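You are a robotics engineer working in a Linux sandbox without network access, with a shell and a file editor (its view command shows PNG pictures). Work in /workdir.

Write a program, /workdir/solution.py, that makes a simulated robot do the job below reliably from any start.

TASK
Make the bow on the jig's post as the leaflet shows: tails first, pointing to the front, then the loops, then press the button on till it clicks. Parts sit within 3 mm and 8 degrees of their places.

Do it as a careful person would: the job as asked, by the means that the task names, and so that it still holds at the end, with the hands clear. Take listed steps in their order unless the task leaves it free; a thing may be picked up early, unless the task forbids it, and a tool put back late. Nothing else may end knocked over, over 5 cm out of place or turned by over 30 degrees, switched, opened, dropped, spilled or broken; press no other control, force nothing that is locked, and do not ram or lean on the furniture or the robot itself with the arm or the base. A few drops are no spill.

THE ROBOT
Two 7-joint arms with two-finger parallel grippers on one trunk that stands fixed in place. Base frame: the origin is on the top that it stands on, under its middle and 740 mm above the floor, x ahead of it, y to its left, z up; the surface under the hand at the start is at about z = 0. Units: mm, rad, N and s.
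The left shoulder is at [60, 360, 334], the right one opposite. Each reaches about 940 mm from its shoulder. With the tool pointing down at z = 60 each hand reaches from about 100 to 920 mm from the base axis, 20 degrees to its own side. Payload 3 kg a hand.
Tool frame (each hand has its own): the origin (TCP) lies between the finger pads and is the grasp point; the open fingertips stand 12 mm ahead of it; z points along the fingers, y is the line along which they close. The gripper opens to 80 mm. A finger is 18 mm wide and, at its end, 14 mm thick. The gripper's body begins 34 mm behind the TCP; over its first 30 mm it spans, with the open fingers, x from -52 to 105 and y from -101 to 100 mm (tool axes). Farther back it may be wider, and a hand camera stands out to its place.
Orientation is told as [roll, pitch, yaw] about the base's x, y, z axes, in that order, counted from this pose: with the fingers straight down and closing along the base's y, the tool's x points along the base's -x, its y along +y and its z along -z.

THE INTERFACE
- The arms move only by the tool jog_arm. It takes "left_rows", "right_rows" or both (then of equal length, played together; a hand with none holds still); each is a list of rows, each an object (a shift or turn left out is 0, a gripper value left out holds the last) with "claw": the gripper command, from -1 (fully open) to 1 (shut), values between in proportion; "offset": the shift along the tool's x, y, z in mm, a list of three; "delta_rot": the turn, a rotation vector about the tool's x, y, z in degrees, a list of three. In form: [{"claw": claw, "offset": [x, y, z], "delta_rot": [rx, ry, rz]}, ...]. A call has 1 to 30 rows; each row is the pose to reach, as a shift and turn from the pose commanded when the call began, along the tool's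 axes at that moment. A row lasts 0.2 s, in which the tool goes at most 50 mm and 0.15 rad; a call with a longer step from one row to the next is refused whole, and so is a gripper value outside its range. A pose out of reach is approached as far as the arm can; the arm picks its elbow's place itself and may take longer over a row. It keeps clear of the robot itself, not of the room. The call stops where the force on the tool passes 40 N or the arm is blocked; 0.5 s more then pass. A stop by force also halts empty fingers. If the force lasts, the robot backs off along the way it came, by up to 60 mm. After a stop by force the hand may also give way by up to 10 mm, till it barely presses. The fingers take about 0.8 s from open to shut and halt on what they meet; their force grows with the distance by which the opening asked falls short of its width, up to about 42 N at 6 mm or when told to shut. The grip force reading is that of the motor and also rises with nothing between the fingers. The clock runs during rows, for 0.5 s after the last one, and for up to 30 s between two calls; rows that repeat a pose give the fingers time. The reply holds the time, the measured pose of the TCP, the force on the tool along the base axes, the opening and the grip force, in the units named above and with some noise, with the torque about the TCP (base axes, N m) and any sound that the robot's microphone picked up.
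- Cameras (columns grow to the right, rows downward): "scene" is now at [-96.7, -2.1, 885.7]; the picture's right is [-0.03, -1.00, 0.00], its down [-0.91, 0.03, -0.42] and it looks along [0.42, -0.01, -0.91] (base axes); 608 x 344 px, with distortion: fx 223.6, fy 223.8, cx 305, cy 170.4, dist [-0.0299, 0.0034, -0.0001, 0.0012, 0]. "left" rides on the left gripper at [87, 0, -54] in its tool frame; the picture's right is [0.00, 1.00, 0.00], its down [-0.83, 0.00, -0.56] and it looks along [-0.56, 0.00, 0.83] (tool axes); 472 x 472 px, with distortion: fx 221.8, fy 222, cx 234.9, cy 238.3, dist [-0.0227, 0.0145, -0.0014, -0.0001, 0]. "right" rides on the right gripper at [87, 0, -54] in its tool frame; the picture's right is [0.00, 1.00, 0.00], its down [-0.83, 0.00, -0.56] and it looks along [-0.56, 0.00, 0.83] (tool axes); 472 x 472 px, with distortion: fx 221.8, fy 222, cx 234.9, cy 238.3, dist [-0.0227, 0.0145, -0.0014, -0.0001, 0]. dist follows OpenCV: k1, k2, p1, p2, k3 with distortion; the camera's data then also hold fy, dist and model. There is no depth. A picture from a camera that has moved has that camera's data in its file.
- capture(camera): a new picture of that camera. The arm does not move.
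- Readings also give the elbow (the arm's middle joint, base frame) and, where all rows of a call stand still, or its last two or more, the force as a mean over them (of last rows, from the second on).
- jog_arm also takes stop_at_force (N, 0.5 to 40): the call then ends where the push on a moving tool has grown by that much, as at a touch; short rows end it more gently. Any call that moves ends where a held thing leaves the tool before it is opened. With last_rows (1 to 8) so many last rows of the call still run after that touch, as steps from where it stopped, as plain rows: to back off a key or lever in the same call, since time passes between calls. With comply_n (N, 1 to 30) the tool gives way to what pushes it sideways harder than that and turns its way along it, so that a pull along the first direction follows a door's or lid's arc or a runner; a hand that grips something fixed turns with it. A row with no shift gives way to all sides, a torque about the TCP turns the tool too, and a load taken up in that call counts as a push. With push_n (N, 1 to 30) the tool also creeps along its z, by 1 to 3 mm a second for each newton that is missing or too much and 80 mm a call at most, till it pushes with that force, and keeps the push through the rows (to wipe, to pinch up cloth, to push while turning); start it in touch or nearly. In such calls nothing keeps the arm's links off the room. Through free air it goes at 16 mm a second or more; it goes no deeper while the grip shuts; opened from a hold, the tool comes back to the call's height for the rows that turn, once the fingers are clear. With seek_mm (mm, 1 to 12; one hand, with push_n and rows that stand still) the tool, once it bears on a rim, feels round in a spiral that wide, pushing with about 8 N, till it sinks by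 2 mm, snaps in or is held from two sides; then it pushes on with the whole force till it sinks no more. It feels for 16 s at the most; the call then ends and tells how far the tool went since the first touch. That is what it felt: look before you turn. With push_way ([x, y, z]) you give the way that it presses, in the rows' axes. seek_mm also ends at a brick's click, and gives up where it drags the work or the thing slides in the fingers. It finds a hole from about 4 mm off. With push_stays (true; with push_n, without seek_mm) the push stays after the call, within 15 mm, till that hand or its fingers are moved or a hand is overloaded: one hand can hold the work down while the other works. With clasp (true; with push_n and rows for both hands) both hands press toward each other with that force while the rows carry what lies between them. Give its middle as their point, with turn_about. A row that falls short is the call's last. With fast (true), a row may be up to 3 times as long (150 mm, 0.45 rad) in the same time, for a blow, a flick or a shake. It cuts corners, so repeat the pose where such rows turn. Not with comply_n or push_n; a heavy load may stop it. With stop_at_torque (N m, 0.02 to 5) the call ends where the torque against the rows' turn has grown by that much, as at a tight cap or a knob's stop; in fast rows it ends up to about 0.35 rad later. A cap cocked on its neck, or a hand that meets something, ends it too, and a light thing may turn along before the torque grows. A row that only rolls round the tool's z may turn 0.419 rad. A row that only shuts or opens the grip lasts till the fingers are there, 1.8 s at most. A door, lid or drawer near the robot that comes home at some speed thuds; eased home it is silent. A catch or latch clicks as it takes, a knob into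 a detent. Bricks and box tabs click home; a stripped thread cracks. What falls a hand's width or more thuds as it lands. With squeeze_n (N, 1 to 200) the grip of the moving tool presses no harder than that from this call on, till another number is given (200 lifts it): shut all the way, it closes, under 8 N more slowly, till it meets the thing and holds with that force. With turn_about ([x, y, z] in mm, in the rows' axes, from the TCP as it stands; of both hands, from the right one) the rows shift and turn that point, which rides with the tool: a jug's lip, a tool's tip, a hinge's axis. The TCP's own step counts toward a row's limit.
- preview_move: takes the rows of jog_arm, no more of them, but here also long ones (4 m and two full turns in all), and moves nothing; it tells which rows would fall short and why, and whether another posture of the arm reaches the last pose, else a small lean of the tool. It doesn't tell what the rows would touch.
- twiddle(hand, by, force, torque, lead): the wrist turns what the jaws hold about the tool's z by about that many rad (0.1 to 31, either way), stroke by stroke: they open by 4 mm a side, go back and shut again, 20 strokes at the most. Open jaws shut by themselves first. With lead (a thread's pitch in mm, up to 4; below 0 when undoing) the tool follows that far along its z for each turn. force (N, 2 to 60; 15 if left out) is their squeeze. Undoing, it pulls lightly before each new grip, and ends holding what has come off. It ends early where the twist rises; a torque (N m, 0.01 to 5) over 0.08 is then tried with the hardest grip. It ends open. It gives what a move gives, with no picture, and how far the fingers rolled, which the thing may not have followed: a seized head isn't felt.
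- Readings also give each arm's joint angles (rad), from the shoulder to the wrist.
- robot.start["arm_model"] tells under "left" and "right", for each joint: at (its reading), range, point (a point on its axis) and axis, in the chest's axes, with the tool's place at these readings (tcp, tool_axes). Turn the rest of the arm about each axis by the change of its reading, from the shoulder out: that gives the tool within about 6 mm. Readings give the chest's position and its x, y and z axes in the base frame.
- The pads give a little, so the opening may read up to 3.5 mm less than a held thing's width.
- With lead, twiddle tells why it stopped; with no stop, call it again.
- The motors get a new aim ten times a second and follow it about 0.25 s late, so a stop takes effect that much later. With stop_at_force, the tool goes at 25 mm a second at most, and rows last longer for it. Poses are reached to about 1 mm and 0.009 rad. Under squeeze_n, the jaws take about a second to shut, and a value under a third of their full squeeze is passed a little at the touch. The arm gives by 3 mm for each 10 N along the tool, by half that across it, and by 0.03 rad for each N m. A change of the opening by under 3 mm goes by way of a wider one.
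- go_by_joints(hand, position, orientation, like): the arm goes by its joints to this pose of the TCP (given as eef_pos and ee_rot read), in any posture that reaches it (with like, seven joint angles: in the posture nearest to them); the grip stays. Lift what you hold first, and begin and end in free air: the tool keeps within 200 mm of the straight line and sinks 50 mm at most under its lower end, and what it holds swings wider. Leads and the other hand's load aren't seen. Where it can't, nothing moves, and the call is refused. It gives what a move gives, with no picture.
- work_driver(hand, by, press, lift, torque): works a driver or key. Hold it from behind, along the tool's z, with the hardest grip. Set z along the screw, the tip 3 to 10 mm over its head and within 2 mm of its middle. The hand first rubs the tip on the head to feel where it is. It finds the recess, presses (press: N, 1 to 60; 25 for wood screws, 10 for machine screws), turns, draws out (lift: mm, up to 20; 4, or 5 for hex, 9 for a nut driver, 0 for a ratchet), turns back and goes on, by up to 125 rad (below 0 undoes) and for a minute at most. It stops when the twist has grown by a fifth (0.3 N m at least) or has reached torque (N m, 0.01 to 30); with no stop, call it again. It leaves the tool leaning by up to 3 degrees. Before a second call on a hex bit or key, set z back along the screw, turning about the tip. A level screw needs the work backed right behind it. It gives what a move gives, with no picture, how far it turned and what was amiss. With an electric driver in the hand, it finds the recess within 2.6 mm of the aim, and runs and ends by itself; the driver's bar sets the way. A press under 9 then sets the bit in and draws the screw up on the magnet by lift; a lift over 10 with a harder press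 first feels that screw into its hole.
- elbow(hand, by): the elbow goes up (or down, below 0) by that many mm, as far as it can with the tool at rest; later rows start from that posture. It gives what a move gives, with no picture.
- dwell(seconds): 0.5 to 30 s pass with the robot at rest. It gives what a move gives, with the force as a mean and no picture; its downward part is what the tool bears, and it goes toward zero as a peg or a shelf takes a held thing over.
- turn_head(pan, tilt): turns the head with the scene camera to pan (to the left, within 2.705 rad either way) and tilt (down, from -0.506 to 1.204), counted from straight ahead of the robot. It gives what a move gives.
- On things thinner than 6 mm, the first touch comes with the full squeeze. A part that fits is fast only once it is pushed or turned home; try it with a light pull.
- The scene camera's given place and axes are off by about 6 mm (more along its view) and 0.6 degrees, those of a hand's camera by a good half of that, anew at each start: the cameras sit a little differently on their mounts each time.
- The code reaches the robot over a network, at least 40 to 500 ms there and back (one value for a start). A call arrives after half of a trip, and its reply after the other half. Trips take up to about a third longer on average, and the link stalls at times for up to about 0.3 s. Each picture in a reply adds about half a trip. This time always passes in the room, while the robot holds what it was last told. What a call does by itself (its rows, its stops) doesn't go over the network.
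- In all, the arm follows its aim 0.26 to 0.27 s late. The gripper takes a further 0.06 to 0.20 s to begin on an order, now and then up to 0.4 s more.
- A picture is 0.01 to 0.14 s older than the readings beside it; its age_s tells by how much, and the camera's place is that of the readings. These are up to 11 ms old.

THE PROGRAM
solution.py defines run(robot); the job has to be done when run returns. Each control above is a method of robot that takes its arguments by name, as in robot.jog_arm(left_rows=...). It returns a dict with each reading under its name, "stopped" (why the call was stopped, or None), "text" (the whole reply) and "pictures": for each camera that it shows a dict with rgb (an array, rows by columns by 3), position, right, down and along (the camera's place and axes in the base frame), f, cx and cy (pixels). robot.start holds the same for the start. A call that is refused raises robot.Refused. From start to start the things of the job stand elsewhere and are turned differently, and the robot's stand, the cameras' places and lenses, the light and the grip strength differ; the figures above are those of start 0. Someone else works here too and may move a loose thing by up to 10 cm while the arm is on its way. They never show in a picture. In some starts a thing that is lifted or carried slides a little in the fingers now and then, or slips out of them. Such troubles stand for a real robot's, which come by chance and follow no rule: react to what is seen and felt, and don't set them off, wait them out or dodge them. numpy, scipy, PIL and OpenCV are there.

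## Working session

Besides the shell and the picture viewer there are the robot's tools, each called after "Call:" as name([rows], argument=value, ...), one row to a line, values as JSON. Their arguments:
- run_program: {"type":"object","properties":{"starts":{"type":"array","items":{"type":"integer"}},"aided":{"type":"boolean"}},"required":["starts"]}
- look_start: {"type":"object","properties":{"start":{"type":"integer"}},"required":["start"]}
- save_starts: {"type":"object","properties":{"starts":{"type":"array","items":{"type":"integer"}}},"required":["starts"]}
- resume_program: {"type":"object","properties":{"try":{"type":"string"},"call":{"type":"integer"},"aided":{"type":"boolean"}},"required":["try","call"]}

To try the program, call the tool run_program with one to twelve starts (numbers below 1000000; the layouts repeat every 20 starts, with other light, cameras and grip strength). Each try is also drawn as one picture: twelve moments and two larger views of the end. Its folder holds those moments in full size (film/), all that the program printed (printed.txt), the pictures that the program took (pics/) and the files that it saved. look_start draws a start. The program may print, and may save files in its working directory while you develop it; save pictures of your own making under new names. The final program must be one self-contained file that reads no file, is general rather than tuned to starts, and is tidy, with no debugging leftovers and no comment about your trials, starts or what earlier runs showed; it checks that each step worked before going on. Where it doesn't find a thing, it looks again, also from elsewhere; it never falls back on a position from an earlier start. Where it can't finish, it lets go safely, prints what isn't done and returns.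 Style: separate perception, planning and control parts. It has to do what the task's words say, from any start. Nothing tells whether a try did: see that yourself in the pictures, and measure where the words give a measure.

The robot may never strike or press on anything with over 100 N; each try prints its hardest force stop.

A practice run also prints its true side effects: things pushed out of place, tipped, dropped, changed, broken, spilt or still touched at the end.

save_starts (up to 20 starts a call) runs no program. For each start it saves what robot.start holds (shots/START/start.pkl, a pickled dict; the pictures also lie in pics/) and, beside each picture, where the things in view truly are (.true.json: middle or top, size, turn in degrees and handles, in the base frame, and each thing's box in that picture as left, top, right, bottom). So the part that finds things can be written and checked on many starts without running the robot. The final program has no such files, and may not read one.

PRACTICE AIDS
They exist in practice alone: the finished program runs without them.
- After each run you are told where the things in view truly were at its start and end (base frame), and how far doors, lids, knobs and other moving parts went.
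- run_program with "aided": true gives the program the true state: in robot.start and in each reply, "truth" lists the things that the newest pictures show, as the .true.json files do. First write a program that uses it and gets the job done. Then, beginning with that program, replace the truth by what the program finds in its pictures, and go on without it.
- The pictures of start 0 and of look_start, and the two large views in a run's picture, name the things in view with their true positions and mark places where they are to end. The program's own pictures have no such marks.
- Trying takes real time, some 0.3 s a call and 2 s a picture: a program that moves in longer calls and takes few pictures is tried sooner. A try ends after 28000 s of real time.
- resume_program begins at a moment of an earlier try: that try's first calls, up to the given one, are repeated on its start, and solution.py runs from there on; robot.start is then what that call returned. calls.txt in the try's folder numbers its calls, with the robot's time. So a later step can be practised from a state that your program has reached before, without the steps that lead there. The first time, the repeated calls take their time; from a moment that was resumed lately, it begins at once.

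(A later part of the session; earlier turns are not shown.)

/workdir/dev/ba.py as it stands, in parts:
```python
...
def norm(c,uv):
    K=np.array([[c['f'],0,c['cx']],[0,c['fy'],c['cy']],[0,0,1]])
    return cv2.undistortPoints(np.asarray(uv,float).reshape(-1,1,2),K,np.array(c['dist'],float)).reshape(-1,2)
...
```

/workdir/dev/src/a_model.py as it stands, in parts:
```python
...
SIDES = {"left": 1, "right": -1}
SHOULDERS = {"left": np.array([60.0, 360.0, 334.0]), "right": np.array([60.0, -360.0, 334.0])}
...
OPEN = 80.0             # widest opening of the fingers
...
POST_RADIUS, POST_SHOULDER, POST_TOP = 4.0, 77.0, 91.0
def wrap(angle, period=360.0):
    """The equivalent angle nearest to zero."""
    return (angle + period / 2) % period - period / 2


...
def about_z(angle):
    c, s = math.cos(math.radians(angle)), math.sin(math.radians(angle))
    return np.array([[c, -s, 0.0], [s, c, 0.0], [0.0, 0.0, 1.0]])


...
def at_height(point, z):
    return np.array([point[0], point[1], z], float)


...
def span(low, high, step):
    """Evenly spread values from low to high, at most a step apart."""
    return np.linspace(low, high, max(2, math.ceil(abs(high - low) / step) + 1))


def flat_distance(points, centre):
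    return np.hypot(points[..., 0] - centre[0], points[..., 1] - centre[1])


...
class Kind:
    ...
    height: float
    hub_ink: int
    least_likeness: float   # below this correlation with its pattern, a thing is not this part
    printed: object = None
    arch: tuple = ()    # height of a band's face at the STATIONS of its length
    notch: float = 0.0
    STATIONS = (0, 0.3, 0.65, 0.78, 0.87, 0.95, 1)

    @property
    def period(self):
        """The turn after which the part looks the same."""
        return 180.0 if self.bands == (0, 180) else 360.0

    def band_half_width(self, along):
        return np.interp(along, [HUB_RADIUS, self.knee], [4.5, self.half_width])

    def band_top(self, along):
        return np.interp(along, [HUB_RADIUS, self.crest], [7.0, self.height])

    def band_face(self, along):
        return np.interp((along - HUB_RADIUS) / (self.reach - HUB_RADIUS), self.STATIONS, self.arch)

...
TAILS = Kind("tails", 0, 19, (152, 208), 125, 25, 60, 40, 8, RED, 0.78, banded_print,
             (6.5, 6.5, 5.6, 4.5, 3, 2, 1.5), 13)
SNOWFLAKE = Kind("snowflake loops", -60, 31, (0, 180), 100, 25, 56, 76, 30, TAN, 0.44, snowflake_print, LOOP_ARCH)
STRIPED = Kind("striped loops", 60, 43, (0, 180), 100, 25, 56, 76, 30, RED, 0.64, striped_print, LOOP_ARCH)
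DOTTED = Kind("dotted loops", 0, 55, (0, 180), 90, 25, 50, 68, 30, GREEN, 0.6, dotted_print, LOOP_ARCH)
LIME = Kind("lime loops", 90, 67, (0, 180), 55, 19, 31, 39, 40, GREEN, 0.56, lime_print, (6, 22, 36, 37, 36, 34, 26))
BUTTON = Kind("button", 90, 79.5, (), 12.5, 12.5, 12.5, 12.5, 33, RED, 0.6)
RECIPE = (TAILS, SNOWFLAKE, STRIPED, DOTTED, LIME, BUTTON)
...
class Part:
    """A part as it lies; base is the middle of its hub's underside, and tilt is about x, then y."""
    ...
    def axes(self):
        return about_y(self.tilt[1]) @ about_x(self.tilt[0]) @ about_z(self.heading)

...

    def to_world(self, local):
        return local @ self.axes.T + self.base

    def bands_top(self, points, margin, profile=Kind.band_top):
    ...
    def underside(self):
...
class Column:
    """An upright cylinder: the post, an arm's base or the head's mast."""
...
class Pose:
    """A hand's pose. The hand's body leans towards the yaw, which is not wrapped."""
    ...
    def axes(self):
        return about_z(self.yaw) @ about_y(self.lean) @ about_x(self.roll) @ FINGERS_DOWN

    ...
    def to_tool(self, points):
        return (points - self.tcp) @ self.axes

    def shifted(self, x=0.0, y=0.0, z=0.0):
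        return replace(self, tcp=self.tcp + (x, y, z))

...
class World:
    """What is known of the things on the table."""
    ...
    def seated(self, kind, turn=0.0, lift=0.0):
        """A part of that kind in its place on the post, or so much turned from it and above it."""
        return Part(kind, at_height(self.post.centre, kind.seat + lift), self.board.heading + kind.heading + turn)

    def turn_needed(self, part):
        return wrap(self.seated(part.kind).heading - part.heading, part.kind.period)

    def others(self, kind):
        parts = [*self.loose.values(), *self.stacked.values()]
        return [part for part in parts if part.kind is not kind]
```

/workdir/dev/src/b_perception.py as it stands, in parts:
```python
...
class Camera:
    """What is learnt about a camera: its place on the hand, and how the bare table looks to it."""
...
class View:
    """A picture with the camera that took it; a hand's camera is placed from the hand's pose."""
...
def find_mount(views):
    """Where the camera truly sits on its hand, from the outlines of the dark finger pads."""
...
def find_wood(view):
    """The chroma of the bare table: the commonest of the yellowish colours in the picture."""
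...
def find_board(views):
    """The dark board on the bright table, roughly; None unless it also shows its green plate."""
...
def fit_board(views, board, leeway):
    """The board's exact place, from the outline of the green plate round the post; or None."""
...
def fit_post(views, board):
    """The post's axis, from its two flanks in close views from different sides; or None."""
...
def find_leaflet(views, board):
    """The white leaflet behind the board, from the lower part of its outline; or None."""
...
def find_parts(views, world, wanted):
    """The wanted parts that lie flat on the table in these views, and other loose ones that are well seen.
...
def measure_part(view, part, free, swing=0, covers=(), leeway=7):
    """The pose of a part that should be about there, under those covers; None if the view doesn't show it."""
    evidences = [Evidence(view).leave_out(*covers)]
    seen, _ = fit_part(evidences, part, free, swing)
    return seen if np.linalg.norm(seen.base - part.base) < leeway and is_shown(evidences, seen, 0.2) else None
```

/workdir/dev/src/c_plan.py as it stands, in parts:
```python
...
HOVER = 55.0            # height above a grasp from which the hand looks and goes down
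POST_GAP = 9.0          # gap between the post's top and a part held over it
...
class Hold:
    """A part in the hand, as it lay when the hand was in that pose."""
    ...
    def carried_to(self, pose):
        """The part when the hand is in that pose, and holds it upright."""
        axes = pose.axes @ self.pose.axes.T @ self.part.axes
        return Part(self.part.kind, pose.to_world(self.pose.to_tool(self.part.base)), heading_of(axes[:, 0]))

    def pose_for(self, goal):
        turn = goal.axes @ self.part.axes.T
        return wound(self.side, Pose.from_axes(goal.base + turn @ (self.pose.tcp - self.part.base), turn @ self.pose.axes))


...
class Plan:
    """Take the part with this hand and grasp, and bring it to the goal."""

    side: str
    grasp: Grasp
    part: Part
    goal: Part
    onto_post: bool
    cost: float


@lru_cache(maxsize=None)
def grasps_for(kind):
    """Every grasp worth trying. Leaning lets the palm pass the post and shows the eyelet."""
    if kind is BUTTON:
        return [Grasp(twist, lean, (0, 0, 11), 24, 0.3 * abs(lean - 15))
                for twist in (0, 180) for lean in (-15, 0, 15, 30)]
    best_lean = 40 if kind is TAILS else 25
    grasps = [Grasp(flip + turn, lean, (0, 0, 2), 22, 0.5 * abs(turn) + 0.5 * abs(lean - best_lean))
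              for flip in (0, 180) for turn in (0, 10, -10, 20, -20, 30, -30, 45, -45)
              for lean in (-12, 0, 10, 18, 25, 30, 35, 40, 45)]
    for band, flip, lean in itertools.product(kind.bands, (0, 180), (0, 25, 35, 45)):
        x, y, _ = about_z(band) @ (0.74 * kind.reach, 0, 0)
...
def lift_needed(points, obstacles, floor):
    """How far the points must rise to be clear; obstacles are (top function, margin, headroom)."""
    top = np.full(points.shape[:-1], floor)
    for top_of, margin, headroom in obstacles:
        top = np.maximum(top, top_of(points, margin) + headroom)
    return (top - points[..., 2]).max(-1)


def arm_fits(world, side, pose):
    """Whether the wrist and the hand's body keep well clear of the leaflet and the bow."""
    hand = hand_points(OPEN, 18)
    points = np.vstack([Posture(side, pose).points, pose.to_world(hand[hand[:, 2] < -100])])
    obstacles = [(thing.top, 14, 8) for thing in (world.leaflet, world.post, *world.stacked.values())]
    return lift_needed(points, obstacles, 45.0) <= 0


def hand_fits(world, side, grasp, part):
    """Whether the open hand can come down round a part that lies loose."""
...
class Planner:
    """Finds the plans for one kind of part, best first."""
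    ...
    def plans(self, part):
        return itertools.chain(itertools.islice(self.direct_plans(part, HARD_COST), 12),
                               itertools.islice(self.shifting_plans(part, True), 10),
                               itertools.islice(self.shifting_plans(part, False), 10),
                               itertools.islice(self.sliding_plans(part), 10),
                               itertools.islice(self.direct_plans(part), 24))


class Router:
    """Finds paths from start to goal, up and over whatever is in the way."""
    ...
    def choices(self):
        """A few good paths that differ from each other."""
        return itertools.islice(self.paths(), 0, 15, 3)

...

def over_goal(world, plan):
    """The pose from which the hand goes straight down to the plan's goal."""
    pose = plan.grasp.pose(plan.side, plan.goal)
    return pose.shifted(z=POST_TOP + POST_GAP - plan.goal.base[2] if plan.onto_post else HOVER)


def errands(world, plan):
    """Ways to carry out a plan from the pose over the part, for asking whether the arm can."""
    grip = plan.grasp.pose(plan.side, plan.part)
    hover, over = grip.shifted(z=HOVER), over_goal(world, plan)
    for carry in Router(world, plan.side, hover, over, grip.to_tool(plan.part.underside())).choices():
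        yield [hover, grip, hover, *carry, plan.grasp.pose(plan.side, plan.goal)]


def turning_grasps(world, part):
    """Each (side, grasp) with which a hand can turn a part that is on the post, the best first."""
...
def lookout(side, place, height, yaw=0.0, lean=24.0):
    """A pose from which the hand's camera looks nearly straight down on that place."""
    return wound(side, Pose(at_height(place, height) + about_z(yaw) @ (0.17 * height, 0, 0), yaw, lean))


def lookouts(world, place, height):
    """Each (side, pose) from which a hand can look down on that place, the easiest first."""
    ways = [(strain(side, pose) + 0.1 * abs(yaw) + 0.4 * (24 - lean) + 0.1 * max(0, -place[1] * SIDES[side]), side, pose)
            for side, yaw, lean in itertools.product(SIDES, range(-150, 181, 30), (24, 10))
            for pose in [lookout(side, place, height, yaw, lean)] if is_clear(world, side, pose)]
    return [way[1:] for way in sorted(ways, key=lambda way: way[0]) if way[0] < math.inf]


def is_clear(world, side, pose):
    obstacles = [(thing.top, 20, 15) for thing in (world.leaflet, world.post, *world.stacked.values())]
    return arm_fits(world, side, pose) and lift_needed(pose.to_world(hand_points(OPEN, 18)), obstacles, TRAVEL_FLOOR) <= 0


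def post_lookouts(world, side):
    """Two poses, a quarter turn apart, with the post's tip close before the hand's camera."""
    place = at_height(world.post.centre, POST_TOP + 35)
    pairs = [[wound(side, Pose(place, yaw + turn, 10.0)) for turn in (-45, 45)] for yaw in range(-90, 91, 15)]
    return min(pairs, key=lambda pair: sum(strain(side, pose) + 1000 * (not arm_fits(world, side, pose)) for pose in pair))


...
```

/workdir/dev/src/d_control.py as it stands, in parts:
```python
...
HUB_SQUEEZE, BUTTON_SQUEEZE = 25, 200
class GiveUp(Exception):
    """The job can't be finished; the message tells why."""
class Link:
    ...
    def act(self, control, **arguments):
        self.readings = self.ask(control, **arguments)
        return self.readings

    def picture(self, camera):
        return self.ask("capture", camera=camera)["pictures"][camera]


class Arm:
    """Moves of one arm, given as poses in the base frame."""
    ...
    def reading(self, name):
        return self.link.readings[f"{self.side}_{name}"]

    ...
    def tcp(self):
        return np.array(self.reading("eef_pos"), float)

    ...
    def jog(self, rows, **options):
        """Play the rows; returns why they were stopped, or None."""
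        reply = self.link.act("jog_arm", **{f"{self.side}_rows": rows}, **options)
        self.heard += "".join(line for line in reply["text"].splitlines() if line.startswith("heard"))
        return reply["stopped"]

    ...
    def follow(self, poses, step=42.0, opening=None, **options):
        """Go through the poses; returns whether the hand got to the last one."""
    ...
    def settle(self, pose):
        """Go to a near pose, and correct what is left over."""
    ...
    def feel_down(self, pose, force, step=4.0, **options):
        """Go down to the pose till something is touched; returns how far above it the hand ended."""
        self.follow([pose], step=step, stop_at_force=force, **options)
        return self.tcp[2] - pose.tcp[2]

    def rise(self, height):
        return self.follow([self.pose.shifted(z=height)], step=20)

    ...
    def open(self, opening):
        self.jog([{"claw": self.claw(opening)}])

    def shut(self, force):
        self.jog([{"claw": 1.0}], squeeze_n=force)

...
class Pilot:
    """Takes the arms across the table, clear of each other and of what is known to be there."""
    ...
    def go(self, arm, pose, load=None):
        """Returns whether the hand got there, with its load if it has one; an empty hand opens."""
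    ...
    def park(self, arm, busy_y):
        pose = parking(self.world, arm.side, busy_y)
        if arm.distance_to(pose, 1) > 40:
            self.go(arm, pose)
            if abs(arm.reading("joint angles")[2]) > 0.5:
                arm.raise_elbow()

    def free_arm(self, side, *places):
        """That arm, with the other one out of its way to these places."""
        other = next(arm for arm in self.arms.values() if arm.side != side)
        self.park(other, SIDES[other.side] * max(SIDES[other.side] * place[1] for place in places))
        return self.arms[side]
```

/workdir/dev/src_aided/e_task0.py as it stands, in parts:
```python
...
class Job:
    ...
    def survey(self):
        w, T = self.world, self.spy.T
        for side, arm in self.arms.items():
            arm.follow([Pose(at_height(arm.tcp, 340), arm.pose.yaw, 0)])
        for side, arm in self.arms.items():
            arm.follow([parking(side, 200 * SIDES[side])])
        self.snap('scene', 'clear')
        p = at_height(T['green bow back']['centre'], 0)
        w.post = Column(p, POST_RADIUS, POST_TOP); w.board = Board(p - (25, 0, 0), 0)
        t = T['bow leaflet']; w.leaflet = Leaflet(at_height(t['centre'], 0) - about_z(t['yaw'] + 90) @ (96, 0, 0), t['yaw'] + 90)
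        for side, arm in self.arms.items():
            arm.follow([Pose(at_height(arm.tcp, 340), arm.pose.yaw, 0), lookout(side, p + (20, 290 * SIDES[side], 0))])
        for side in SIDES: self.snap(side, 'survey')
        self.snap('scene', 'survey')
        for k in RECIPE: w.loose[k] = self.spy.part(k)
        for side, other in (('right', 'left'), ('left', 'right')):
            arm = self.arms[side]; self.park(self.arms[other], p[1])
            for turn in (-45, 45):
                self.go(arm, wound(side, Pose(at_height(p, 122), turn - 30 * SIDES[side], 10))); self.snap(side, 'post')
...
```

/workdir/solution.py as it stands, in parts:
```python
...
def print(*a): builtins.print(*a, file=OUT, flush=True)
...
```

```bash
cd /workdir/dev; sed -i 's/Board(p - (25, 0, 0), 0)/Board(p, 0)/' plantest.py; cat src/a_model.py src/c_plan.py plantest.py > /tmp/pt.py; (timeout 500 python3 /tmp/pt.py 0 1 2 3 4 5 6 7 8 9 > /tmp/p1.txt 2>&1 &) ; timeout 500 python3 /tmp/pt.py 10 11 12 13 14 15 16 17 18 19 > /tmp/p2.txt 2>&1; sleep 5; cat /tmp/p1.txt /tmp/p2.txt | sed -E 's/ z[0-9]+ t[0-9.+]+//g'
```

```text
3934 634 278
10 tai l 0/40 d0 c3 | sno l 0/45B SHIFT[80.  0.]0.0 c59 | str r 180/25 d0 c4 | dot r 180/25 d0 c7 | lim r 180/25 d0 c2 | but r 0/15 d0 c2
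11 tai l 0/40 d0 c5 | sno l 180/30 d7 c20 | str r 180/18 d0 c15 | dot r 180/25 d0 c14 | lim r 450/-15PUSH SHIFT[-40.   1.]0.0 c10 | but r 0/-15 d0 c13
12 tai r 180/30 SHIFT[ 0. 40.]30.0 c66 | sno l 180/45B SHIFT[80.  0.]0.0 c61 | str r 160/30 d0 c31 | dot r 180/30 d0 c12 | lim r 180/25 d0 c2 | but r 0/15 d0 c1
13 tai l 10/30 SHIFT[0. 0.]60.0 c13 | str r 180/18 d0 c13 | dot r 180/25 d0 c13 | lim r 180/-12 d0 c24 | but r 0/-15 d0 c14
14 tai l 10/35 d0 c24 | sno l 0/30 d7 c16 | str r 160/30 d0 c24 | dot r 10/30 d0 c15 | lim r 180/18 d0 c7 | but r 0/15 d0 c1
15 tai l 180/45 SHIFT[0. 0.]-30.0 c6 | sno l 0/30 d7 c18 | str r 20/30 d0 c35 | dot r 170/30 d0 c19 | lim r 0/30 d0 c12 | but r 0/15 d0 c1
16 tai l 0/25 SHIFT[0. 0.]90.0 c10 | sno l 180/18 d12 c31 | str r 0/25 d0 c9 | dot r 0/25 d0 c8 | lim r 0/45B SHIFT[-40.   0.]0.0 c58 | but r 0/15 d0 c4
17 tai l 0/25 SHIFT[0. 0.]30.0 c11 | sno l 0/30 d7 c27 | str r 180/30 d0 c7 | dot r 180/25 d0 c7 | lim r 180/25 d0 c2 | but r 0/15 d0 c3
18 tai l 10/35 d0 c10 | str r 180/18 d0 c15 | dot r 180/25 d0 c14 | lim l 0/25 d0 c25 | but r 0/-15 d0 c11
19 tai l 0/25 SHIFT[0. 0.]30.0 c9 | sno l 180/30 d7 c20 | str r 180/25 d0 c4 | dot r 180/25 d0 c6 | lim l 450/-15PUSH SHIFT[-40.   6.]0.0 c7 | but r 0/15 d0 c2
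```

```bash
sleep 20; cat /tmp/p1.txt | sed -E 's/ z[0-9]+ t[0-9.+]+//g'; pgrep -f pt.py; cd /workdir; grep -h -B2 -A1 -E "comply" runs/02[01]_*/trace.txt | cut -c1-110 | head -40
```

```text
3934 634 278
0 tai l 190/30 SHIFT[0. 0.]-90.0 c47 | sno l 0/45B SHIFT[ 40. -40.]-30.0 c60 | str r 170/30 d0 c25 | dot r 180/25 d0 c8 | lim r 180/25 d0 c3 | but r 0/15 d0 c1
1 tai l 180/30 SHIFT[-40.   0.]-90.0 c43 | str r 180/18 d0 c14 | dot r 180/25 d0 c13 | lim r 180/-12 d0 c23 | but r 0/-15 d0 c12
2 tai l 0/-12 SHIFT[0. 0.]30.0 c34 | str r 180/18 d0 c13 | dot r 180/25 d0 c13 | lim l 0/25 d0 c29 | but r 0/-15 d0 c11
3 tai l 180/18 SHIFT[0. 0.]60.0 c59 | sno l 180/45B SHIFT[80.  0.]0.0 c58 | str r 180/30 d0 c22 | dot r 180/25 d0 c6 | lim r 180/25 d0 c2 | but r 0/15 d0 c3
4 tai l 10/30 SHIFT[-40.   0.]0.0 c13 | sno l -10/30 d7 c35 | str r 180/25 d0 c3 | dot r 190/25 d0 c12 | lim r 190/25 d0 c7 | but r 0/15 d0 c1
5 tai l 0/40 d0 c4 | sno l -20/30 d7 c55 | str r 0/25 d0 c3 | dot r 180/25 d0 c6 | lim r 180/10 d0 c10 | but r 0/15 d0 c1
6 tai r 10/35 d0 c69 | sno l 160/30 d7 c42 | str r 180/25 d0 c3 | dot r 170/25 d0 c11 | lim r 0/25 d0 c2 | but r 180/30 d0 c15
7 tai l 170/30 SHIFT[ 0. 40.]30.0 c81 | sno l 160/30 d7 c49 | str r 0/25 d0 c4 | dot r 180/25 d0 c7 | lim r -10/25 d0 c13 | but r 0/15 d0 c1
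8 tai l 0/30 SHIFT[0. 0.]30.0 c8 | sno l 180/30 d7 c28 | str r 180/45B SHIFT[-40. 160.]0.0 c63 | dot r 180/30 d0 c11 | lim r 180/30 d0 c5 | but r 0/15 d0 c2
9 tai l 0/40 d0 c4 | sno l 160/30 d7 c40 | str r 180/25 d0 c3 | dot r 160/25 d0 c15 | lim r 170/25 d0 c8 | but r 0/0 d0 c6
   over 22.0 [362. 121.  98.] h 180.0 tilt 0 z [98.0, 128.0] slid [-0.3  0.2  0.1] [0.562, 0.538, 0.382, 1.944
   on post: 21.6 above [360. 120.  77.] h 180.0 tilt 1 z [77.0, 107.0]
   comply: 0.0 above [360. 120.  55.] h 179.0 tilt 0 z [55.0, 85.0]
   released [360. 120.  55.] h 179.0 tilt 1 z [54.0, 86.0]
--
   over 21.7 [362.  18.  99.] h 0.0 tilt 0 z [99.0, 111.0] slid [-0.2 -0.3  0.1] [0.508, 0.367, 0.159, 2.199, 
   on post: 58.0 above [359.  19.  77.] h 0.0 tilt 0 z [77.0, 89.0]
   comply: -0.2 above [360.  20.  19.] h 0.0 tilt 0 z [19.0, 31.0]
   released [360.  20.  19.] h 0.0 tilt 1 z [18.0, 31.0]
--
   over 21.8 [357. 319. 103.] h -1.0 tilt 0 z [102.0, 115.0] slid [ 0.7 -0.8  0. ] [-0.148, 0.047, 0.211, 2.62
   on post: 57.7 above [362. 319.  79.] h -1.0 tilt 2 z [76.0, 94.0]
   comply: -0.2 above [360. 320.  19.] h -2.0 tilt 0 z [19.0, 32.0]
   released [360. 320.  19.] h -2.0 tilt 1 z [18.0, 31.0]
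--
   over 22.1 [363. 320. 100.] h 120.0 tilt 0 z [99.0, 130.0] slid [-0.3  0.6 -0.9] [0.017, -0.028, 0.274, 2.74
   on post: 39.1 above [361. 320.  77.] h 120.0 tilt 1 z [76.0, 108.0]
   comply: 0.4 above [361. 320.  38.] h 120.0 tilt 0 z [38.0, 68.0]
   released [360. 320.  31.] h 120.0 tilt 1 z [30.0, 62.0]
--
   over 22.0 [359. 317. 102.] h -90.0 tilt 1 z [102.0, 142.0] slid [ 0.8 -0.3 -0.1] [0.108, -0.161, 0.175, 2.9
   on post: 9.6 above [360. 322.  77.] h -90.0 tilt 2 z [76.0, 119.0]
   comply: 0.4 above [360. 321.  68.] h -90.0 tilt 2 z [67.0, 110.0]
   released [360. 320.  67.] h -89.0 tilt 0 z [67.0, 107.0]
--
   over 22.2 [359. 116. 100.] h -180.0 tilt 0 z [99.0, 130.0] slid [ 0.6 -0.4 -0.3] [0.562, 0.52, 0.379, 1.965
   on post: 22.6 above [360. 121.  78.] h -180.0 tilt 0 z [77.0, 108.0]
   comply: 0.0 above [360. 120.  55.] h -180.0 tilt 0 z [55.0, 85.0]
   released [360. 120.  55.] h -180.0 tilt 1 z [54.0, 86.0]
--
   over 22.3 [359. 119. 101.] h -1.0 tilt 0 z [100.0, 113.0] slid [ 0.6 -0.3 -0.2] [0.696, 0.213, -0.143, 2.40
   on post: 57.4 above [360. 120.  77.] h -1.0 tilt 0 z [76.0, 89.0]
   comply: 0.7 above [360. 120.  20.] h -1.0 tilt 0 z [19.0, 33.0]
   released [360. 120.  19.] h -1.0 tilt 1 z [18.0, 31.0]
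```

```bash
cd /workdir/dev/src
python3 - <<'EOF'
import re
def sub(path, old, new, count=1):
    s=open(path).read(); assert s.count(old)>=1, (path, old); open(path,'w').write(s.replace(old,new) if count==0 else s.replace(old,new,count))
sub('a_model.py', '''    def others(self, kind):''', '''    @property
    def tall_things(self):
        return [thing for thing in (self.leaflet, self.post, *self.stacked.values()) if thing]

    def others(self, kind):''')
sub('a_model.py', '''    def to_world(self, local):
        return local @ self.axes.T + self.base
''', '''    def is_near(self, other):
        turn = wrap(self.heading - other.heading, self.kind.period) if self.kind.bands else 0
        return np.linalg.norm(self.base - other.base) < 8 and abs(turn) < 5

    def to_world(self, local):
        return local @ self.axes.T + self.base
''')
sub('c_plan.py', "for thing in (world.leaflet, world.post, *world.stacked.values())]\n    return lift_needed(points, obstacles, 45.0)", "for thing in world.tall_things]\n    return lift_needed(points, obstacles, 45.0)")
sub('c_plan.py', "obstacles = [(thing.top, 20, 15) for thing in (world.leaflet, world.post, *world.stacked.values())]", "obstacles = [(thing.top, 20, 15) for thing in world.tall_things]")
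sub('c_plan.py', '''    onto_post: bool
    cost: float
''', '''    onto_post: bool
    cost: float

    @property
    def grip(self):
        return self.grasp.pose(self.side, self.part)

    def repeats(self, other):
        return ((self.side, self.grasp, self.onto_post) == (other.side, other.grasp, other.onto_post)
                and self.part.is_near(other.part) and abs(wrap(self.grip.yaw - other.grip.yaw)) < 10)

    def updated(self, part):
        """The same plan for the part as it was seen anew; any heading will do for a round one."""
        return replace(self, part=part if part.kind.bands else replace(part, heading=self.part.heading))
''')
sub('c_plan.py', '''def over_goal(world, plan):
    """The pose from which the hand goes straight down to the plan's goal."""
    pose = plan.grasp.pose(plan.side, plan.goal)
    return pose.shifted(z=POST_TOP + POST_GAP - plan.goal.base[2] if plan.onto_post else HOVER)


def errands(world, plan):
    """Ways to carry out a plan from the pose over the part, for asking whether the arm can."""
    grip = plan.grasp.pose(plan.side, plan.part)
    hover, over = grip.shifted(z=HOVER), over_goal(world, plan)
    for carry in Router(world, plan.side, hover, over, grip.to_tool(plan.part.underside())).choices():
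        yield [hover, grip, hover, *carry, plan.grasp.pose(plan.side, plan.goal)]
''', '''def errands(world, plan):
    """Ways to carry out a plan from the pose over the part, for asking whether the arm can."""
    hover, end = plan.grip.shifted(z=HOVER), plan.grasp.pose(plan.side, plan.goal)
    load = Hold(plan.side, plan.grip, plan.part).load
    for carry in Router(world, plan.side, hover, end.shifted(z=plan.descent), load).choices():
        yield [hover, plan.grip, hover, *carry, end]
''')
sub('c_plan.py', '''    def repeats(self, other):''', '''    @property
    def descent(self):
        """The height from which the part comes straight down to its goal."""
        return POST_TOP + POST_GAP - self.goal.base[2] if self.onto_post else HOVER

    def repeats(self, other):''')
sub('c_plan.py', '''    def pose_for(self, goal):''', '''    def centred(self):
        """The same hold, with the hub midway between the pads."""
        return replace(self, part=replace(self.part, base=self.pose.to_world(self.pose.to_tool(self.part.base) * (1, 0, 1))))

    def pose_for(self, goal):''')
EOF
cat > e_task.py <<'EOF'
# ======================================================================================
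# The task
# ======================================================================================

SURVEY_HEIGHT, SEARCH_HEIGHT = 380.0, 300.0
SEARCH_PLACES = np.array([(x, sign * y, 0) for x, y in ((-130, 260), (110, 300), (0, 500)) for sign in (1, -1)]
                         + [(-120, 0, 0)], float)
SHIFT_AND_TURN, TURN_ONLY = (0.5, 0.5, 0, 1, 0, 0), (0, 0, 0, 1, 0, 0)
ATTEMPTS = 14
HEADING_AIM, HEADING_LIMIT = 3.0, 8.0


def first(results):
    """The first of the results that is not None; the later ones are not worked out."""
    return next((result for result in results if result is not None), None)


def needed(result, failure):
    if result is None:
        raise GiveUp(failure)
    return result


class Scout:
    """Takes the cameras to where they can see, and keeps the world up to date."""

    def __init__(self, pilot):
        self.pilot, self.world = pilot, pilot.world

    def survey(self):
        """Find the jig, the leaflet and the parts."""
        world, arms, pictures = self.world, self.pilot.arms, self.pilot.link.readings["pictures"]
        first_views = [arm.view(pictures[side]) for side, arm in arms.items()]
        for arm in arms.values():
            arm.follow([Pose(at_height(arm.tcp, SURVEY_HEIGHT), arm.pose.yaw, 0.0)], opening=OPEN)
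        rough = world.board = needed(first(find_board([view]) for view in self.scene_views(pictures["scene"])),
                                     "the jig wasn't found")
        for side in sorted(SIDES, key=lambda side: -SIDES[side] * rough.centre[1]):
            self.pilot.go(arms[side], lookout(side, rough.to_world(np.array([20, 290 * SIDES[side], 0])), SURVEY_HEIGHT))
        views = [arm.view() for arm in arms.values()]
        for view, first_view in zip(views, first_views):
            view.camera.mount = find_mount([first_view, view])
            view.camera.wood = find_wood(view)

        def glances(*places):
            yield views
            yield from ([view] for view in self.views_of(rough.to_world(np.array(places)), SURVEY_HEIGHT))

        board = first(fit_board(seen, rough, 24) for seen in glances((0, 60, 0), (0, -60, 0)))
        world.board = needed(board, "the jig's post wasn't found")
        world.post = Column(board.centre, POST_RADIUS, POST_TOP)
        leaflet = first(find_leaflet(seen, board) for seen in glances((80, 0, 0), (80, 200, 0), (80, -200, 0)))
        world.leaflet = needed(leaflet, "the leaflet wasn't found")
        world.loose = find_parts(views, world, RECIPE)
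        self.search(RECIPE, board.to_world(SEARCH_PLACES))
        self.measure_post()

    def scene_views(self, picture):
        """The head's view as it was, then with the arms apart and the head turned."""
        camera = Camera(None)
        yield View(picture, camera)
        for side, arm in self.pilot.arms.items():
            self.pilot.go(arm, Pose(at_height(SHOULDERS[side] + (380, 60 * SIDES[side], 0), SURVEY_HEIGHT), 0.0, 0.0))
        for pan in (0.0, 0.4, -0.4):
            self.pilot.link.act("turn_head", pan=pan, tilt=1.05)
            yield View(self.pilot.link.picture("scene"), camera)

    def view_from(self, side, pose):
        arm = self.pilot.free_arm(side, pose.tcp)
        return arm.view() if self.pilot.go(arm, pose) else None

    def views_of(self, places, height):
        """A view from above on each of the places that a hand can get over."""
        for place in places:
            view = first(self.view_from(side, pose) for side, pose in lookouts(self.world, place, height)[:3])
            if view is not None:
                yield view

    def measure_post(self):
        """Place the post from close by, by its flanks and by the plate at its foot."""
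        world = self.world
        for side in sorted(SIDES, key=lambda side: -SIDES[side] * world.post.centre[1]):
            views = [view for pose in post_lookouts(world, side) if (view := self.view_from(side, pose))]
            board = fit_board(views, world.board, 6) if len(views) > 1 else None
            if board is not None:
                flanks = fit_post(views, board)
                centre = board.centre if flanks is None else (board.centre + flanks) / 2
                world.board, world.post = replace(board, centre=centre), replace(world.post, centre=centre)
                return
        raise GiveUp("the jig's post wasn't seen from close by")

    def search(self, kinds, places):
        """Look at the places till none of these parts is missing."""
        views = self.views_of(places, SEARCH_HEIGHT)
        while (missing := [kind for kind in kinds if kind not in self.world.loose]) and (view := next(views, None)):
            self.world.loose.update(find_parts([view], self.world, missing))

    def find_again(self, kind, place):
        """Find a part that is not where it should be; it was last known to be near that place."""
        self.world.loose.pop(kind, None)
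        places = sorted(self.world.board.to_world(SEARCH_PLACES), key=lambda other: flat_distance(other, place))
        self.search([kind], [place, *places])
        needed(self.world.loose.get(kind), f"the {kind.name} weren't found")

    def recheck(self, arm, part):
        """Look at a loose part from the hand over it; returns it as it lies now, or None if it isn't there."""
        found = find_parts([arm.view()], self.world, [part.kind])
        self.world.loose.update(found)
        return found.get(part.kind)

    def on_post(self, kind, arm):
        """The part as it sits on the post, seen from that hand or else from above; or None."""
        seat = self.world.seated(kind)
        places = seat.base + np.array([(0, 0, 0), (-40, 40, 0)])
        views = itertools.chain([arm.view()], self.views_of(places, 210))
        return first(measure_part(view, seat, TURN_ONLY, kind.period / 2) for view in views)


class Builder:
    """Puts the parts on the post one by one, and checks each step."""

    def __init__(self, robot):
        self.world, self.hold = World(), None
        self.pilot = Pilot(robot, self.world)
        self.scout, self.arms = Scout(self.pilot), self.pilot.arms

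    def build(self):
        self.scout.survey()
        for kind in RECIPE:
            self.add(kind)

    def add(self, kind):
        world, failed = self.world, []
        for _ in range(ATTEMPTS):
            if kind not in world.loose:
                self.scout.find_again(kind, world.post.centre)
            plan = self.approach(world.loose[kind], failed)
            if plan is not None and not self.carry_out(plan):
                failed.append(plan)
            if kind in world.stacked:
                return self.align(kind)
        raise GiveUp(f"the {kind.name} didn't go on the post")

    def approach(self, part, failed):
        """Bring a hand over the part; returns the plan to go on with, or None if there has to be a new one."""
        world = self.world
        for plan in Planner(world, part.kind).plans(part):
            if any(map(plan.repeats, failed)):
                continue
            arm = self.pilot.free_arm(plan.side, world.post.centre, part.base, plan.goal.base)
            if self.pilot.go(arm, plan.grip.shifted(z=HOVER)):
                seen = self.scout.recheck(arm, part)
                if seen is None:
                    return self.scout.find_again(part.kind, part.base)
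                fresh = plan.updated(seen)
                if not seen.is_near(part) or not hand_fits(world, fresh.side, fresh.grasp, fresh.part):
                    return None
                if not fresh.grasp.width or any(map(arm.can_follow, errands(world, fresh))):
                    return fresh
            failed.append(plan)
        raise GiveUp(f"no hand can take the {part.kind.name}")

    def carry_out(self, plan):
        """Returns False if the plan itself proved bad; a part that slips out is looked for again."""
        arm, kind = self.arms[plan.side], plan.part.kind
        if not self.lower_to(arm, plan.grip, plan.grasp):
            return False
        if not plan.grasp.width:
            return self.slide(arm, plan)
        if not self.take(arm, plan):
            return False
        done = self.carry(arm, plan) and (self.seat(arm, plan) if plan.onto_post else self.put_down(arm, plan.goal))
        if self.hold is not None and not arm.holds:
            self.recover(arm, kind)
            return True
        if not done:
            self.put_back(arm)
        return done

    def lower_to(self, arm, grip, grasp):
        """Feel down to the pose with the fingers apart; goes back up if they land on something."""
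        start = arm.pose
        if (arm.follow([grip.shifted(z=30)], step=10, opening=grasp.opening) and arm.settle(grip.shifted(z=22))
                and arm.feel_down(grip, 4) < 3.5):
            return True
        arm.follow([replace(arm.pose, tcp=at_height(arm.tcp, start.tcp[2]))], step=10)
        return False

    def slide(self, arm, plan):
        way = plan.goal.base - plan.part.base
        arrived = arm.follow([plan.grip.shifted(*1.12 * way)], step=4, stop_at_force=8)
        arm.follow([arm.pose.shifted(*-0.1 * way)])
        arm.rise(HOVER)
        self.scout.find_again(plan.part.kind, plan.goal.base)
        return arrived

    def take(self, arm, plan):
        """Shut the fingers, and see how the part has settled between them."""
        arm.shut(BUTTON_SQUEEZE if plan.part.kind is BUTTON else HUB_SQUEEZE)
        if abs(arm.opening - plan.grasp.width) > 5:
            arm.open(plan.grasp.opening)
            arm.rise(HOVER)
            return False
        self.hold = Hold(arm.side, arm.pose, measure_part(arm.view(), plan.part, SHIFT_AND_TURN) or plan.part)
        if plan.grasp.on_hub:
            self.hold = self.hold.centred()
        return True

    def carry(self, arm, plan):
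        arm.rise(HOVER)
        return self.pilot.go(arm, self.hold.pose_for(plan.goal).shifted(z=plan.descent), self.hold.load)

    def put_down(self, arm, goal):
        """Lower the part from over the goal till the table bears it, and let go."""
        arm.feel_down(self.hold.pose_for(goal).shifted(z=-4), 4)
        if not arm.holds:
            return False
        self.world.loose[goal.kind] = replace(goal, heading=self.hold.carried_to(arm.pose).heading)
        self.let_go(arm, HOVER)
        return True

    def put_back(self, arm):
        """Return the part to where it was taken from."""
        part = self.hold.part
        arm.rise(max(0.0, POST_TOP + POST_GAP - self.hold.carried_to(arm.pose).base[2]))
        if not (self.pilot.go(arm, self.hold.pose.shifted(z=HOVER), self.hold.load) and self.put_down(arm, part)):
            if arm.holds:
                raise GiveUp(f"the {part.kind.name} couldn't be put back")
            self.recover(arm, part.kind)

    def let_go(self, arm, height):
        """Part the fingers a little, draw them up by that height, and only then open them wide."""
        arm.open(arm.opening + 7)
        self.hold = None
        arm.follow([arm.pose.shifted(z=height)], step=8)
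        arm.follow([arm.pose.shifted(z=15)], opening=OPEN)

    def recover(self, arm, kind):
        """Find a part that has slipped out of the fingers."""
        place, self.hold = self.hold.carried_to(arm.pose).base, None
        self.scout.find_again(kind, place)

    def seat(self, arm, plan):
        """From over the post, thread the part on and let it go on its seat."""
        world, kind = self.world, plan.part.kind
        self.review_hold(arm)
        aim, arm.heard = self.hold.pose_for(plan.goal), ""
        if not (arm.settle(aim.shifted(z=plan.descent - 3)) and self.thread(arm, aim, plan)):
            return False
        if kind is BUTTON and not self.press_home(arm):
            return False
        self.let_go(arm, max(20.0, POST_TOP + 14 - plan.goal.base[2]))
        seen = plan.goal if kind is BUTTON else self.scout.on_post(kind, arm)
        world.stacked[kind] = needed(seen, f"the {kind.name} weren't seen on the post")
        del world.loose[kind]
        return True

    def review_hold(self, arm):
        """Allow for any slide of the part in the fingers."""
        expected = self.hold.carried_to(arm.pose)
        seen = measure_part(arm.view(), expected, SHIFT_AND_TURN, swing=16)
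        if seen is not None:
            slid = flat_distance(seen.base, expected.base) > 3.5
            self.hold = Hold(arm.side, arm.pose, seen if slid else replace(seen, base=expected.base)).centred()

    def thread(self, arm, aim, plan):
        """Lower the part along the post, giving way where it catches; returns whether it got down."""
        short = arm.feel_down(aim, 3.5 if plan.part.kind is BUTTON else 6, 3)
        if arm.holds and short > 5:
            short = arm.feel_down(aim, 10, 2, comply_n=2)
        if arm.holds and plan.goal.base[2] + short > POST_TOP - 4:
            arm.seek_down()
            short = arm.feel_down(replace(aim, tcp=at_height(arm.tcp, aim.tcp[2])), 10, 2, comply_n=2)
        return arm.holds and short < 6

    def press_home(self, arm):
        """Press the button till it clicks; where no click is heard, a light pull tells whether it is fast."""
        for force in (12, 20, 30):
            if "snap" not in arm.heard:
                arm.feel_down(arm.pose.shifted(z=-8), force, 1.5)
        return "snap" in arm.heard or not arm.follow([arm.pose.shifted(z=12)], step=1.5, stop_at_force=5) and arm.holds

    def align(self, kind):
        """Take the top part by its hub again and turn it, if it doesn't point as the leaflet shows."""
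        world = self.world
        for attempt in range(3):
            part = world.stacked[kind]
            if not kind.bands or abs(world.turn_needed(part)) <= HEADING_AIM:
                return
            for side, grasp in turning_grasps(world, part)[attempt:attempt + 4]:
                arm, grip = self.pilot.free_arm(side, part.base), grasp.pose(side, part)
                clearance = max(30.0, POST_TOP + 14 - part.base[2])
                if self.pilot.go(arm, grip.shifted(z=clearance + 15)) and self.lower_to(arm, grip, grasp):
                    arm.shut(HUB_SQUEEZE)
                    part = measure_part(arm.view(), part, TURN_ONLY, swing=10) or part
                    hold, turn = Hold(side, arm.pose, part), world.turn_needed(part)
                    arm.follow([hold.pose_for(replace(part, heading=part.heading + share * turn))
                                for share in span(0, 1, 0.1)], stop_at_force=15)
                    self.let_go(arm, clearance)
                    world.stacked[kind] = self.scout.on_post(kind, arm) or hold.carried_to(arm.pose)
                    break

    def faults(self):
        """What is not as the leaflet shows it."""
        world = self.world
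        return ([f"the {kind.name}: not on the post" for kind in RECIPE if kind not in world.stacked]
                + [f"the {kind.name}: turned by {world.turn_needed(part):.0f} degrees"
                   for kind, part in world.stacked.items() if kind.bands and abs(world.turn_needed(part)) > HEADING_LIMIT])

    def withdraw(self):
        """Set down whatever is still held, and take both hands clear."""
        self.pilot.link.calls_left = 60
        for arm in self.arms.values():
            if self.hold is not None and self.hold.side == arm.side:
                arm.feel_down(replace(arm.pose, tcp=at_height(arm.tcp, self.hold.pose.tcp[2])), 4)
                self.let_go(arm, POST_TOP)
            if self.world.board is not None:
                self.pilot.park(arm, self.world.board.centre[1])


def run(robot):
    builder = Builder(robot)
    for step in (builder.build, builder.withdraw):
        try:
            step()
        except (GiveUp, robot.Refused) as reason:
            print(f"Stopped: {reason}.")
    faults = builder.faults()
    print("Not done: " + "; ".join(faults) + "." if faults else "The bow is made.")
EOF
python3 - <<'EOF'
def sub(path, old, new):
    s=open(path).read(); assert s.count(old)==1, (path, old); open(path,'w').write(s.replace(old,new))
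sub('/workdir/dev/src/d_control.py', '''    def rise(self, height):''', '''    def seek_down(self):
        """Press down lightly, and feel round till what is held sinks in."""
        self.jog([{}], push_n=8, seek_mm=6, push_way=(self.axes.T @ (0, 0, -1)).tolist())

    def rise(self, height):''')
EOF
cat > ../spy.py <<'EOF'


# ---------------------------------------------------------------- DEV ONLY
import pickle, time, builtins, functools, traceback
LOG = []
OUT = open('trace.txt', 'w')
def tr(*a): builtins.print('  ' * DEPTH[0], *a, file=OUT, flush=True, sep=' ')
def say(*a): builtins.print(*a); tr(*a)
DEPTH = [0]; STACK = []; SPY = [None]; NOTES = []
NAMES = {"banded ribbon tails": TAILS, "snowflake ribbon loops": SNOWFLAKE, "red striped ribbon loops": STRIPED,
         "dotted ribbon loops": DOTTED, "small lime ribbon loops": LIME, "red bow button": BUTTON}
np.set_printoptions(precision=1, suppress=True, linewidth=200)
class Spy:
    def __init__(s, robot):
        s.r = robot; s.start = robot.start; s.Refused = robot.Refused; s.T = {}; s.last = robot.start; s.n = 0; s.note(robot.start); s.world = None
        for c, p in robot.start.get('pictures', {}).items(): LOG.append(dict(tag='start', cam=c, pic=p, read={k: v for k, v in s.last.items() if k not in ('pictures',)}, truth=dict(s.T)))
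    def note(s, r):
        for t in r.get('truth', []): s.T[t['name']] = t
    def __getattr__(s, name):
        def f(**k):
            s.n += 1
            r = getattr(s.r, name)(**k); s.note(r)
            if 'left_eef_pos' in r: s.last = r
            if name == 'capture':
                tr(f'pic {len(LOG)} {k["camera"]} call {s.n}')
                LOG.append(dict(tag=' '.join(STACK[-3:]), cam=k['camera'], pic=r['pictures'][k['camera']], read={k: v for k, v in s.last.items() if k not in ('pictures', 'arm_model')}, truth={t['name']: t for t in r.get('truth', [])}, seen=dict(s.T)))
            if name == 'preview_move' and 'every row' not in r['text']: tr('preview:', r['text'].replace('\n', ' ').split('(row')[-1][:120])
            if name != 'preview_move' and r.get('stopped') and 'as much as was asked' not in r['stopped']:
                tr('STOP', s.n, r['stopped'][:150]); NOTES.append('slip' if 'left the tool' in r['stopped'] else 'STOP')
            if 'heard' in r['text']: tr([l for l in r['text'].splitlines() if 'heard' in l])
            if 'seek_mm' in k: tr('SEEK', r['text'][:300].replace('\n', ' ')); NOTES.append('seek')
            if name == 'elbow': tr('elbow', k['hand'], r[k['hand'] + '_joint angles'])
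            return r
        return f
    def raw(s, kind): return [s.T.get(n) for n, k in NAMES.items() if k is kind][0]
    def part(s, kind):
        t = s.raw(kind)
        if t is None: return None
        h = t['yaw'] + (90 if kind is TAILS else 0)
        p = at_height(t['centre'], t['centre'][2] - t['size'][2] / 2) + (about_z(h) @ (56, 0, 0) if kind is TAILS else 0)
        if p[2] < 3: p[2] = 0
        return Part(kind, p, h)
def brief(x, truth=False):
    if isinstance(x, Part):
        s = f'{x.kind.name[:4]}{x.base} h{x.heading:.0f}' + (f' t{np.array(x.tilt)}' if any(x.tilt) else '')
        t = SPY[0].part(x.kind) if truth else None
        if t: s += f' ERR{np.r_[x.base - t.base, wrap(x.heading - t.heading, x.kind.period) * bool(x.kind.bands)]} tilt{SPY[0].raw(x.kind)["tilt"]}'
        return s
    if isinstance(x, Kind): return x.name[:4]
    if isinstance(x, Plan): return f'Plan({x.side} {x.grasp.twist}/{x.grasp.lean} w{x.grasp.width} {"post" if x.onto_post else "SHIFT"} {brief(x.goal)} c{x.cost:.0f})'
    if isinstance(x, Pose): return f'Pose{np.round([*x.tcp, x.yaw, x.lean, x.roll])}'
    if isinstance(x, Arm): return x.side
    if isinstance(x, Board): return f'Board{x.centre} {x.heading:.1f}'
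    if isinstance(x, Leaflet): return f'Leaflet{x.foot} {x.heading:.1f}'
    if isinstance(x, dict): return '{' + ', '.join(brief(v, truth) for v in x.values()) + '}'
    if isinstance(x, (float, np.floating)): return f'{x:.1f}'
    if isinstance(x, np.ndarray): return str(x) if x.size < 7 else '..'
    if isinstance(x, (list, tuple)): return '[' + ' '.join(brief(v, truth) for v in x[:6]) + ']' if x and isinstance(x[0], (Kind, Part)) else '..'
    if isinstance(x, (str, bool, int, np.bool_)) or x is None: return str(x)
    return '.'
def traced(f, enter=True, only_false=False):
    @functools.wraps(f)
    def g(*a, **k):
        head = f.__name__ + '(' + ' '.join(b for b in map(brief, a) if b.strip('.')) + ')'
        if enter: tr('>', head, f'call {SPY[0].n}')
        DEPTH[0] += enter; STACK.append(f.__name__ + ''.join(':' + brief(v)[:4] for v in a if isinstance(v, (Kind, Part)))); t = time.process_time()
        try: r = f(*a, **k)
        finally: DEPTH[0] -= enter; STACK.pop()
        dt = time.process_time() - t
        if not (only_false and r) and (r is not None or not enter): tr('<' if enter else '=', f.__name__ if enter else head, '->', brief(r, True), f'cpu {dt:.0f}' if dt > 3 else '')
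        if f.__name__ in ('recover', 'find_again', 'put_back', 'slide'): NOTES.append(f.__name__)
        if f.__name__ in ('go', 'lower_to', 'take', 'thread') and not r:
            NOTES.append('!' + f.__name__)
            if f.__name__ == 'go': tr('   at', brief(a[1].pose), a[1].reading('joint angles'))
        return r
    return g
for cls in (Scout, Builder):
    for n, f in list(vars(cls).items()):
        if callable(f) and not n.startswith('_') and n not in ('scene_views', 'views_of', 'faults', 'view_from', 'build', 'carry_out', 'let_go'): setattr(cls, n, traced(f))
Pilot.go = traced(Pilot.go, False, True)
Arm.feel_down = traced(Arm.feel_down, False)
for n in ('find_board', 'fit_board', 'fit_post', 'find_leaflet', 'find_parts', 'measure_part', 'find_mount', 'find_askew'):
    if n in globals(): globals()[n] = traced(globals()[n], False)
_run = run
def run(robot):
    spy = SPY[0] = Spy(robot)
    if 'rig' in globals(): rig(spy)
    try: _run(spy)
    except Exception: say(traceback.format_exc()[-700:])
    finally:
        if spy.T: say('true turns', [int(wrap(spy.part(k).heading - k.heading, k.period)) for k in RECIPE[:5] if spy.part(k)], 'calls', spy.n, ' '.join(NOTES))
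        else: say('calls', spy.n, ' '.join(NOTES))
        pickle.dump(LOG, open('log.pkl', 'wb'))
EOF
cat > ../build.sh <<'EOF'
#!/bin/bash
# build.sh [dev [rig-file]]
cd /workdir/dev/src
cat a_model.py b_perception.py c_plan.py d_control.py e_task.py > /workdir/solution.py
[ -n "$1" ] && cat ../spy.py $2 >> /workdir/solution.py
python3 -m py_compile /workdir/solution.py && wc -l /workdir/solution.py
EOF
chmod +x ../build.sh; tail -c 200 d_control.py | od -c | tail -3; ../build.sh dev; python3 -m pyflakes /workdir/solution.py 2>&1 | head
```

```text
0000260   e   t   u   r   n       s   e   l   f   .   a   r   m   s   [
0000300   s   i   d   e   ]  \n  \n  \n
0000310
1838 /workdir/solution.py
python3.13: No module named pyflakes
```

Call:
run_program(starts=[23,35,36], aided=true)

```text
start 23: the program ran to its end; ended at 323 s after 204 calls; force stops 0; side effects: none; picture: runs/022_start23/film.png
truly, at the start (base frame, mm): banded ribbon tails middle [354.0, 328.0, 6.0], turned -88.0 degrees; snowflake ribbon loops middle [200.0, 334.0, 15.0], turned -109.0 degrees; red striped ribbon loops middle [147.0, -199.0, 15.0], turned -67.0 degrees; dotted ribbon loops middle [280.0, -248.0, 15.0], turned -104.0 degrees; small lime ribbon loops middle [402.0, -194.0, 20.0], turned -81.0 degrees; red bow button middle [373.0, -309.0, 17.0], turned 132.0 degrees; bow leaflet middle [583.0, 96.0, 133.0], turned -89.0 degrees
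truly, at the end (base frame, mm): banded ribbon tails middle [255.0, 21.0, 25.0], turned -90.0 degrees; snowflake ribbon loops middle [310.0, 21.0, 46.0], turned 119.0 degrees; red striped ribbon loops middle [309.0, 20.0, 58.0], turned -120.0 degrees; dotted ribbon loops middle [310.0, 20.0, 70.0], turned -180.0 degrees; small lime ribbon loops middle [309.0, 20.0, 87.0], turned -90.0 degrees; red bow button middle [310.0, 20.0, 96.0], turned 163.0 degrees; bow leaflet middle [583.0, 96.0, 133.0], turned -89.0 degrees
The bow is made.
true turns [0, -1, 0, 0, 0] calls 204

start 35: the program ran to its end; ended at 346 s after 184 calls; force stops 0; side effects: none; picture: runs/022_start35/film.png
truly, at the start (base frame, mm): banded ribbon tails middle [443.0, 284.0, 6.0], turned 167.0 degrees; snowflake ribbon loops middle [247.0, 270.0, 15.0], turned -55.0 degrees; red striped ribbon loops middle [228.0, -430.0, 15.0], turned -89.0 degrees; dotted ribbon loops middle [316.0, -358.0, 15.0], turned -89.0 degrees; small lime ribbon loops middle [389.0, -335.0, 20.0], turned -77.0 degrees; red bow button middle [551.0, -420.0, 17.0], turned 73.0 degrees; bow leaflet middle [558.0, -48.0, 133.0], turned -94.0 degrees
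truly, at the end (base frame, mm): banded ribbon tails middle [255.0, -80.0, 25.0], turned -89.0 degrees; snowflake ribbon loops middle [310.0, -80.0, 46.0], turned -59.0 degrees; red striped ribbon loops middle [310.0, -79.0, 58.0], turned 60.0 degrees; dotted ribbon loops middle [310.0, -80.0, 70.0], turned -177.0 degrees; small lime ribbon loops middle [310.0, -80.0, 87.0], turned 89.0 degrees; red bow button middle [310.0, -80.0, 96.0], turned 79.0 degrees
The bow is made.
true turns [1, 1, 0, 3, -1] calls 184 STOP seek

start 36: the program ran to its end; ended at 330 s after 202 calls; force stops 0; side effects: none; picture: runs/022_start36/film.png
truly, at the start (base frame, mm): banded ribbon tails middle [501.0, 53.0, 6.0], turned -177.0 degrees; snowflake ribbon loops middle [181.0, -79.0, 15.0], turned 69.0 degrees; dotted ribbon loops middle [327.0, -557.0, 15.0], turned -106.0 degrees; small lime ribbon loops middle [438.0, -517.0, 20.0], turned -78.0 degrees; red bow button middle [509.0, -652.0, 17.0], turned -21.0 degrees; bow leaflet middle [602.0, -328.0, 133.0], turned -91.0 degrees; green bow back middle [360.0, -280.0, 51.0], turned -90.0 degrees
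truly, at the end (base frame, mm): banded ribbon tails middle [305.0, -281.0, 25.0], turned -90.0 degrees; snowflake ribbon loops middle [360.0, -281.0, 46.0], turned -60.0 degrees; red striped ribbon loops middle [360.0, -281.0, 58.0], turned 60.0 degrees; dotted ribbon loops middle [361.0, -280.0, 70.0], turned 1.0 degrees; small lime ribbon loops middle [360.0, -280.0, 87.0], turned 91.0 degrees; red bow button middle [360.0, -280.0, 96.0], turned -6.0 degrees
The bow is made.
true turns [0, 0, 0, 1, 1] calls 202
```

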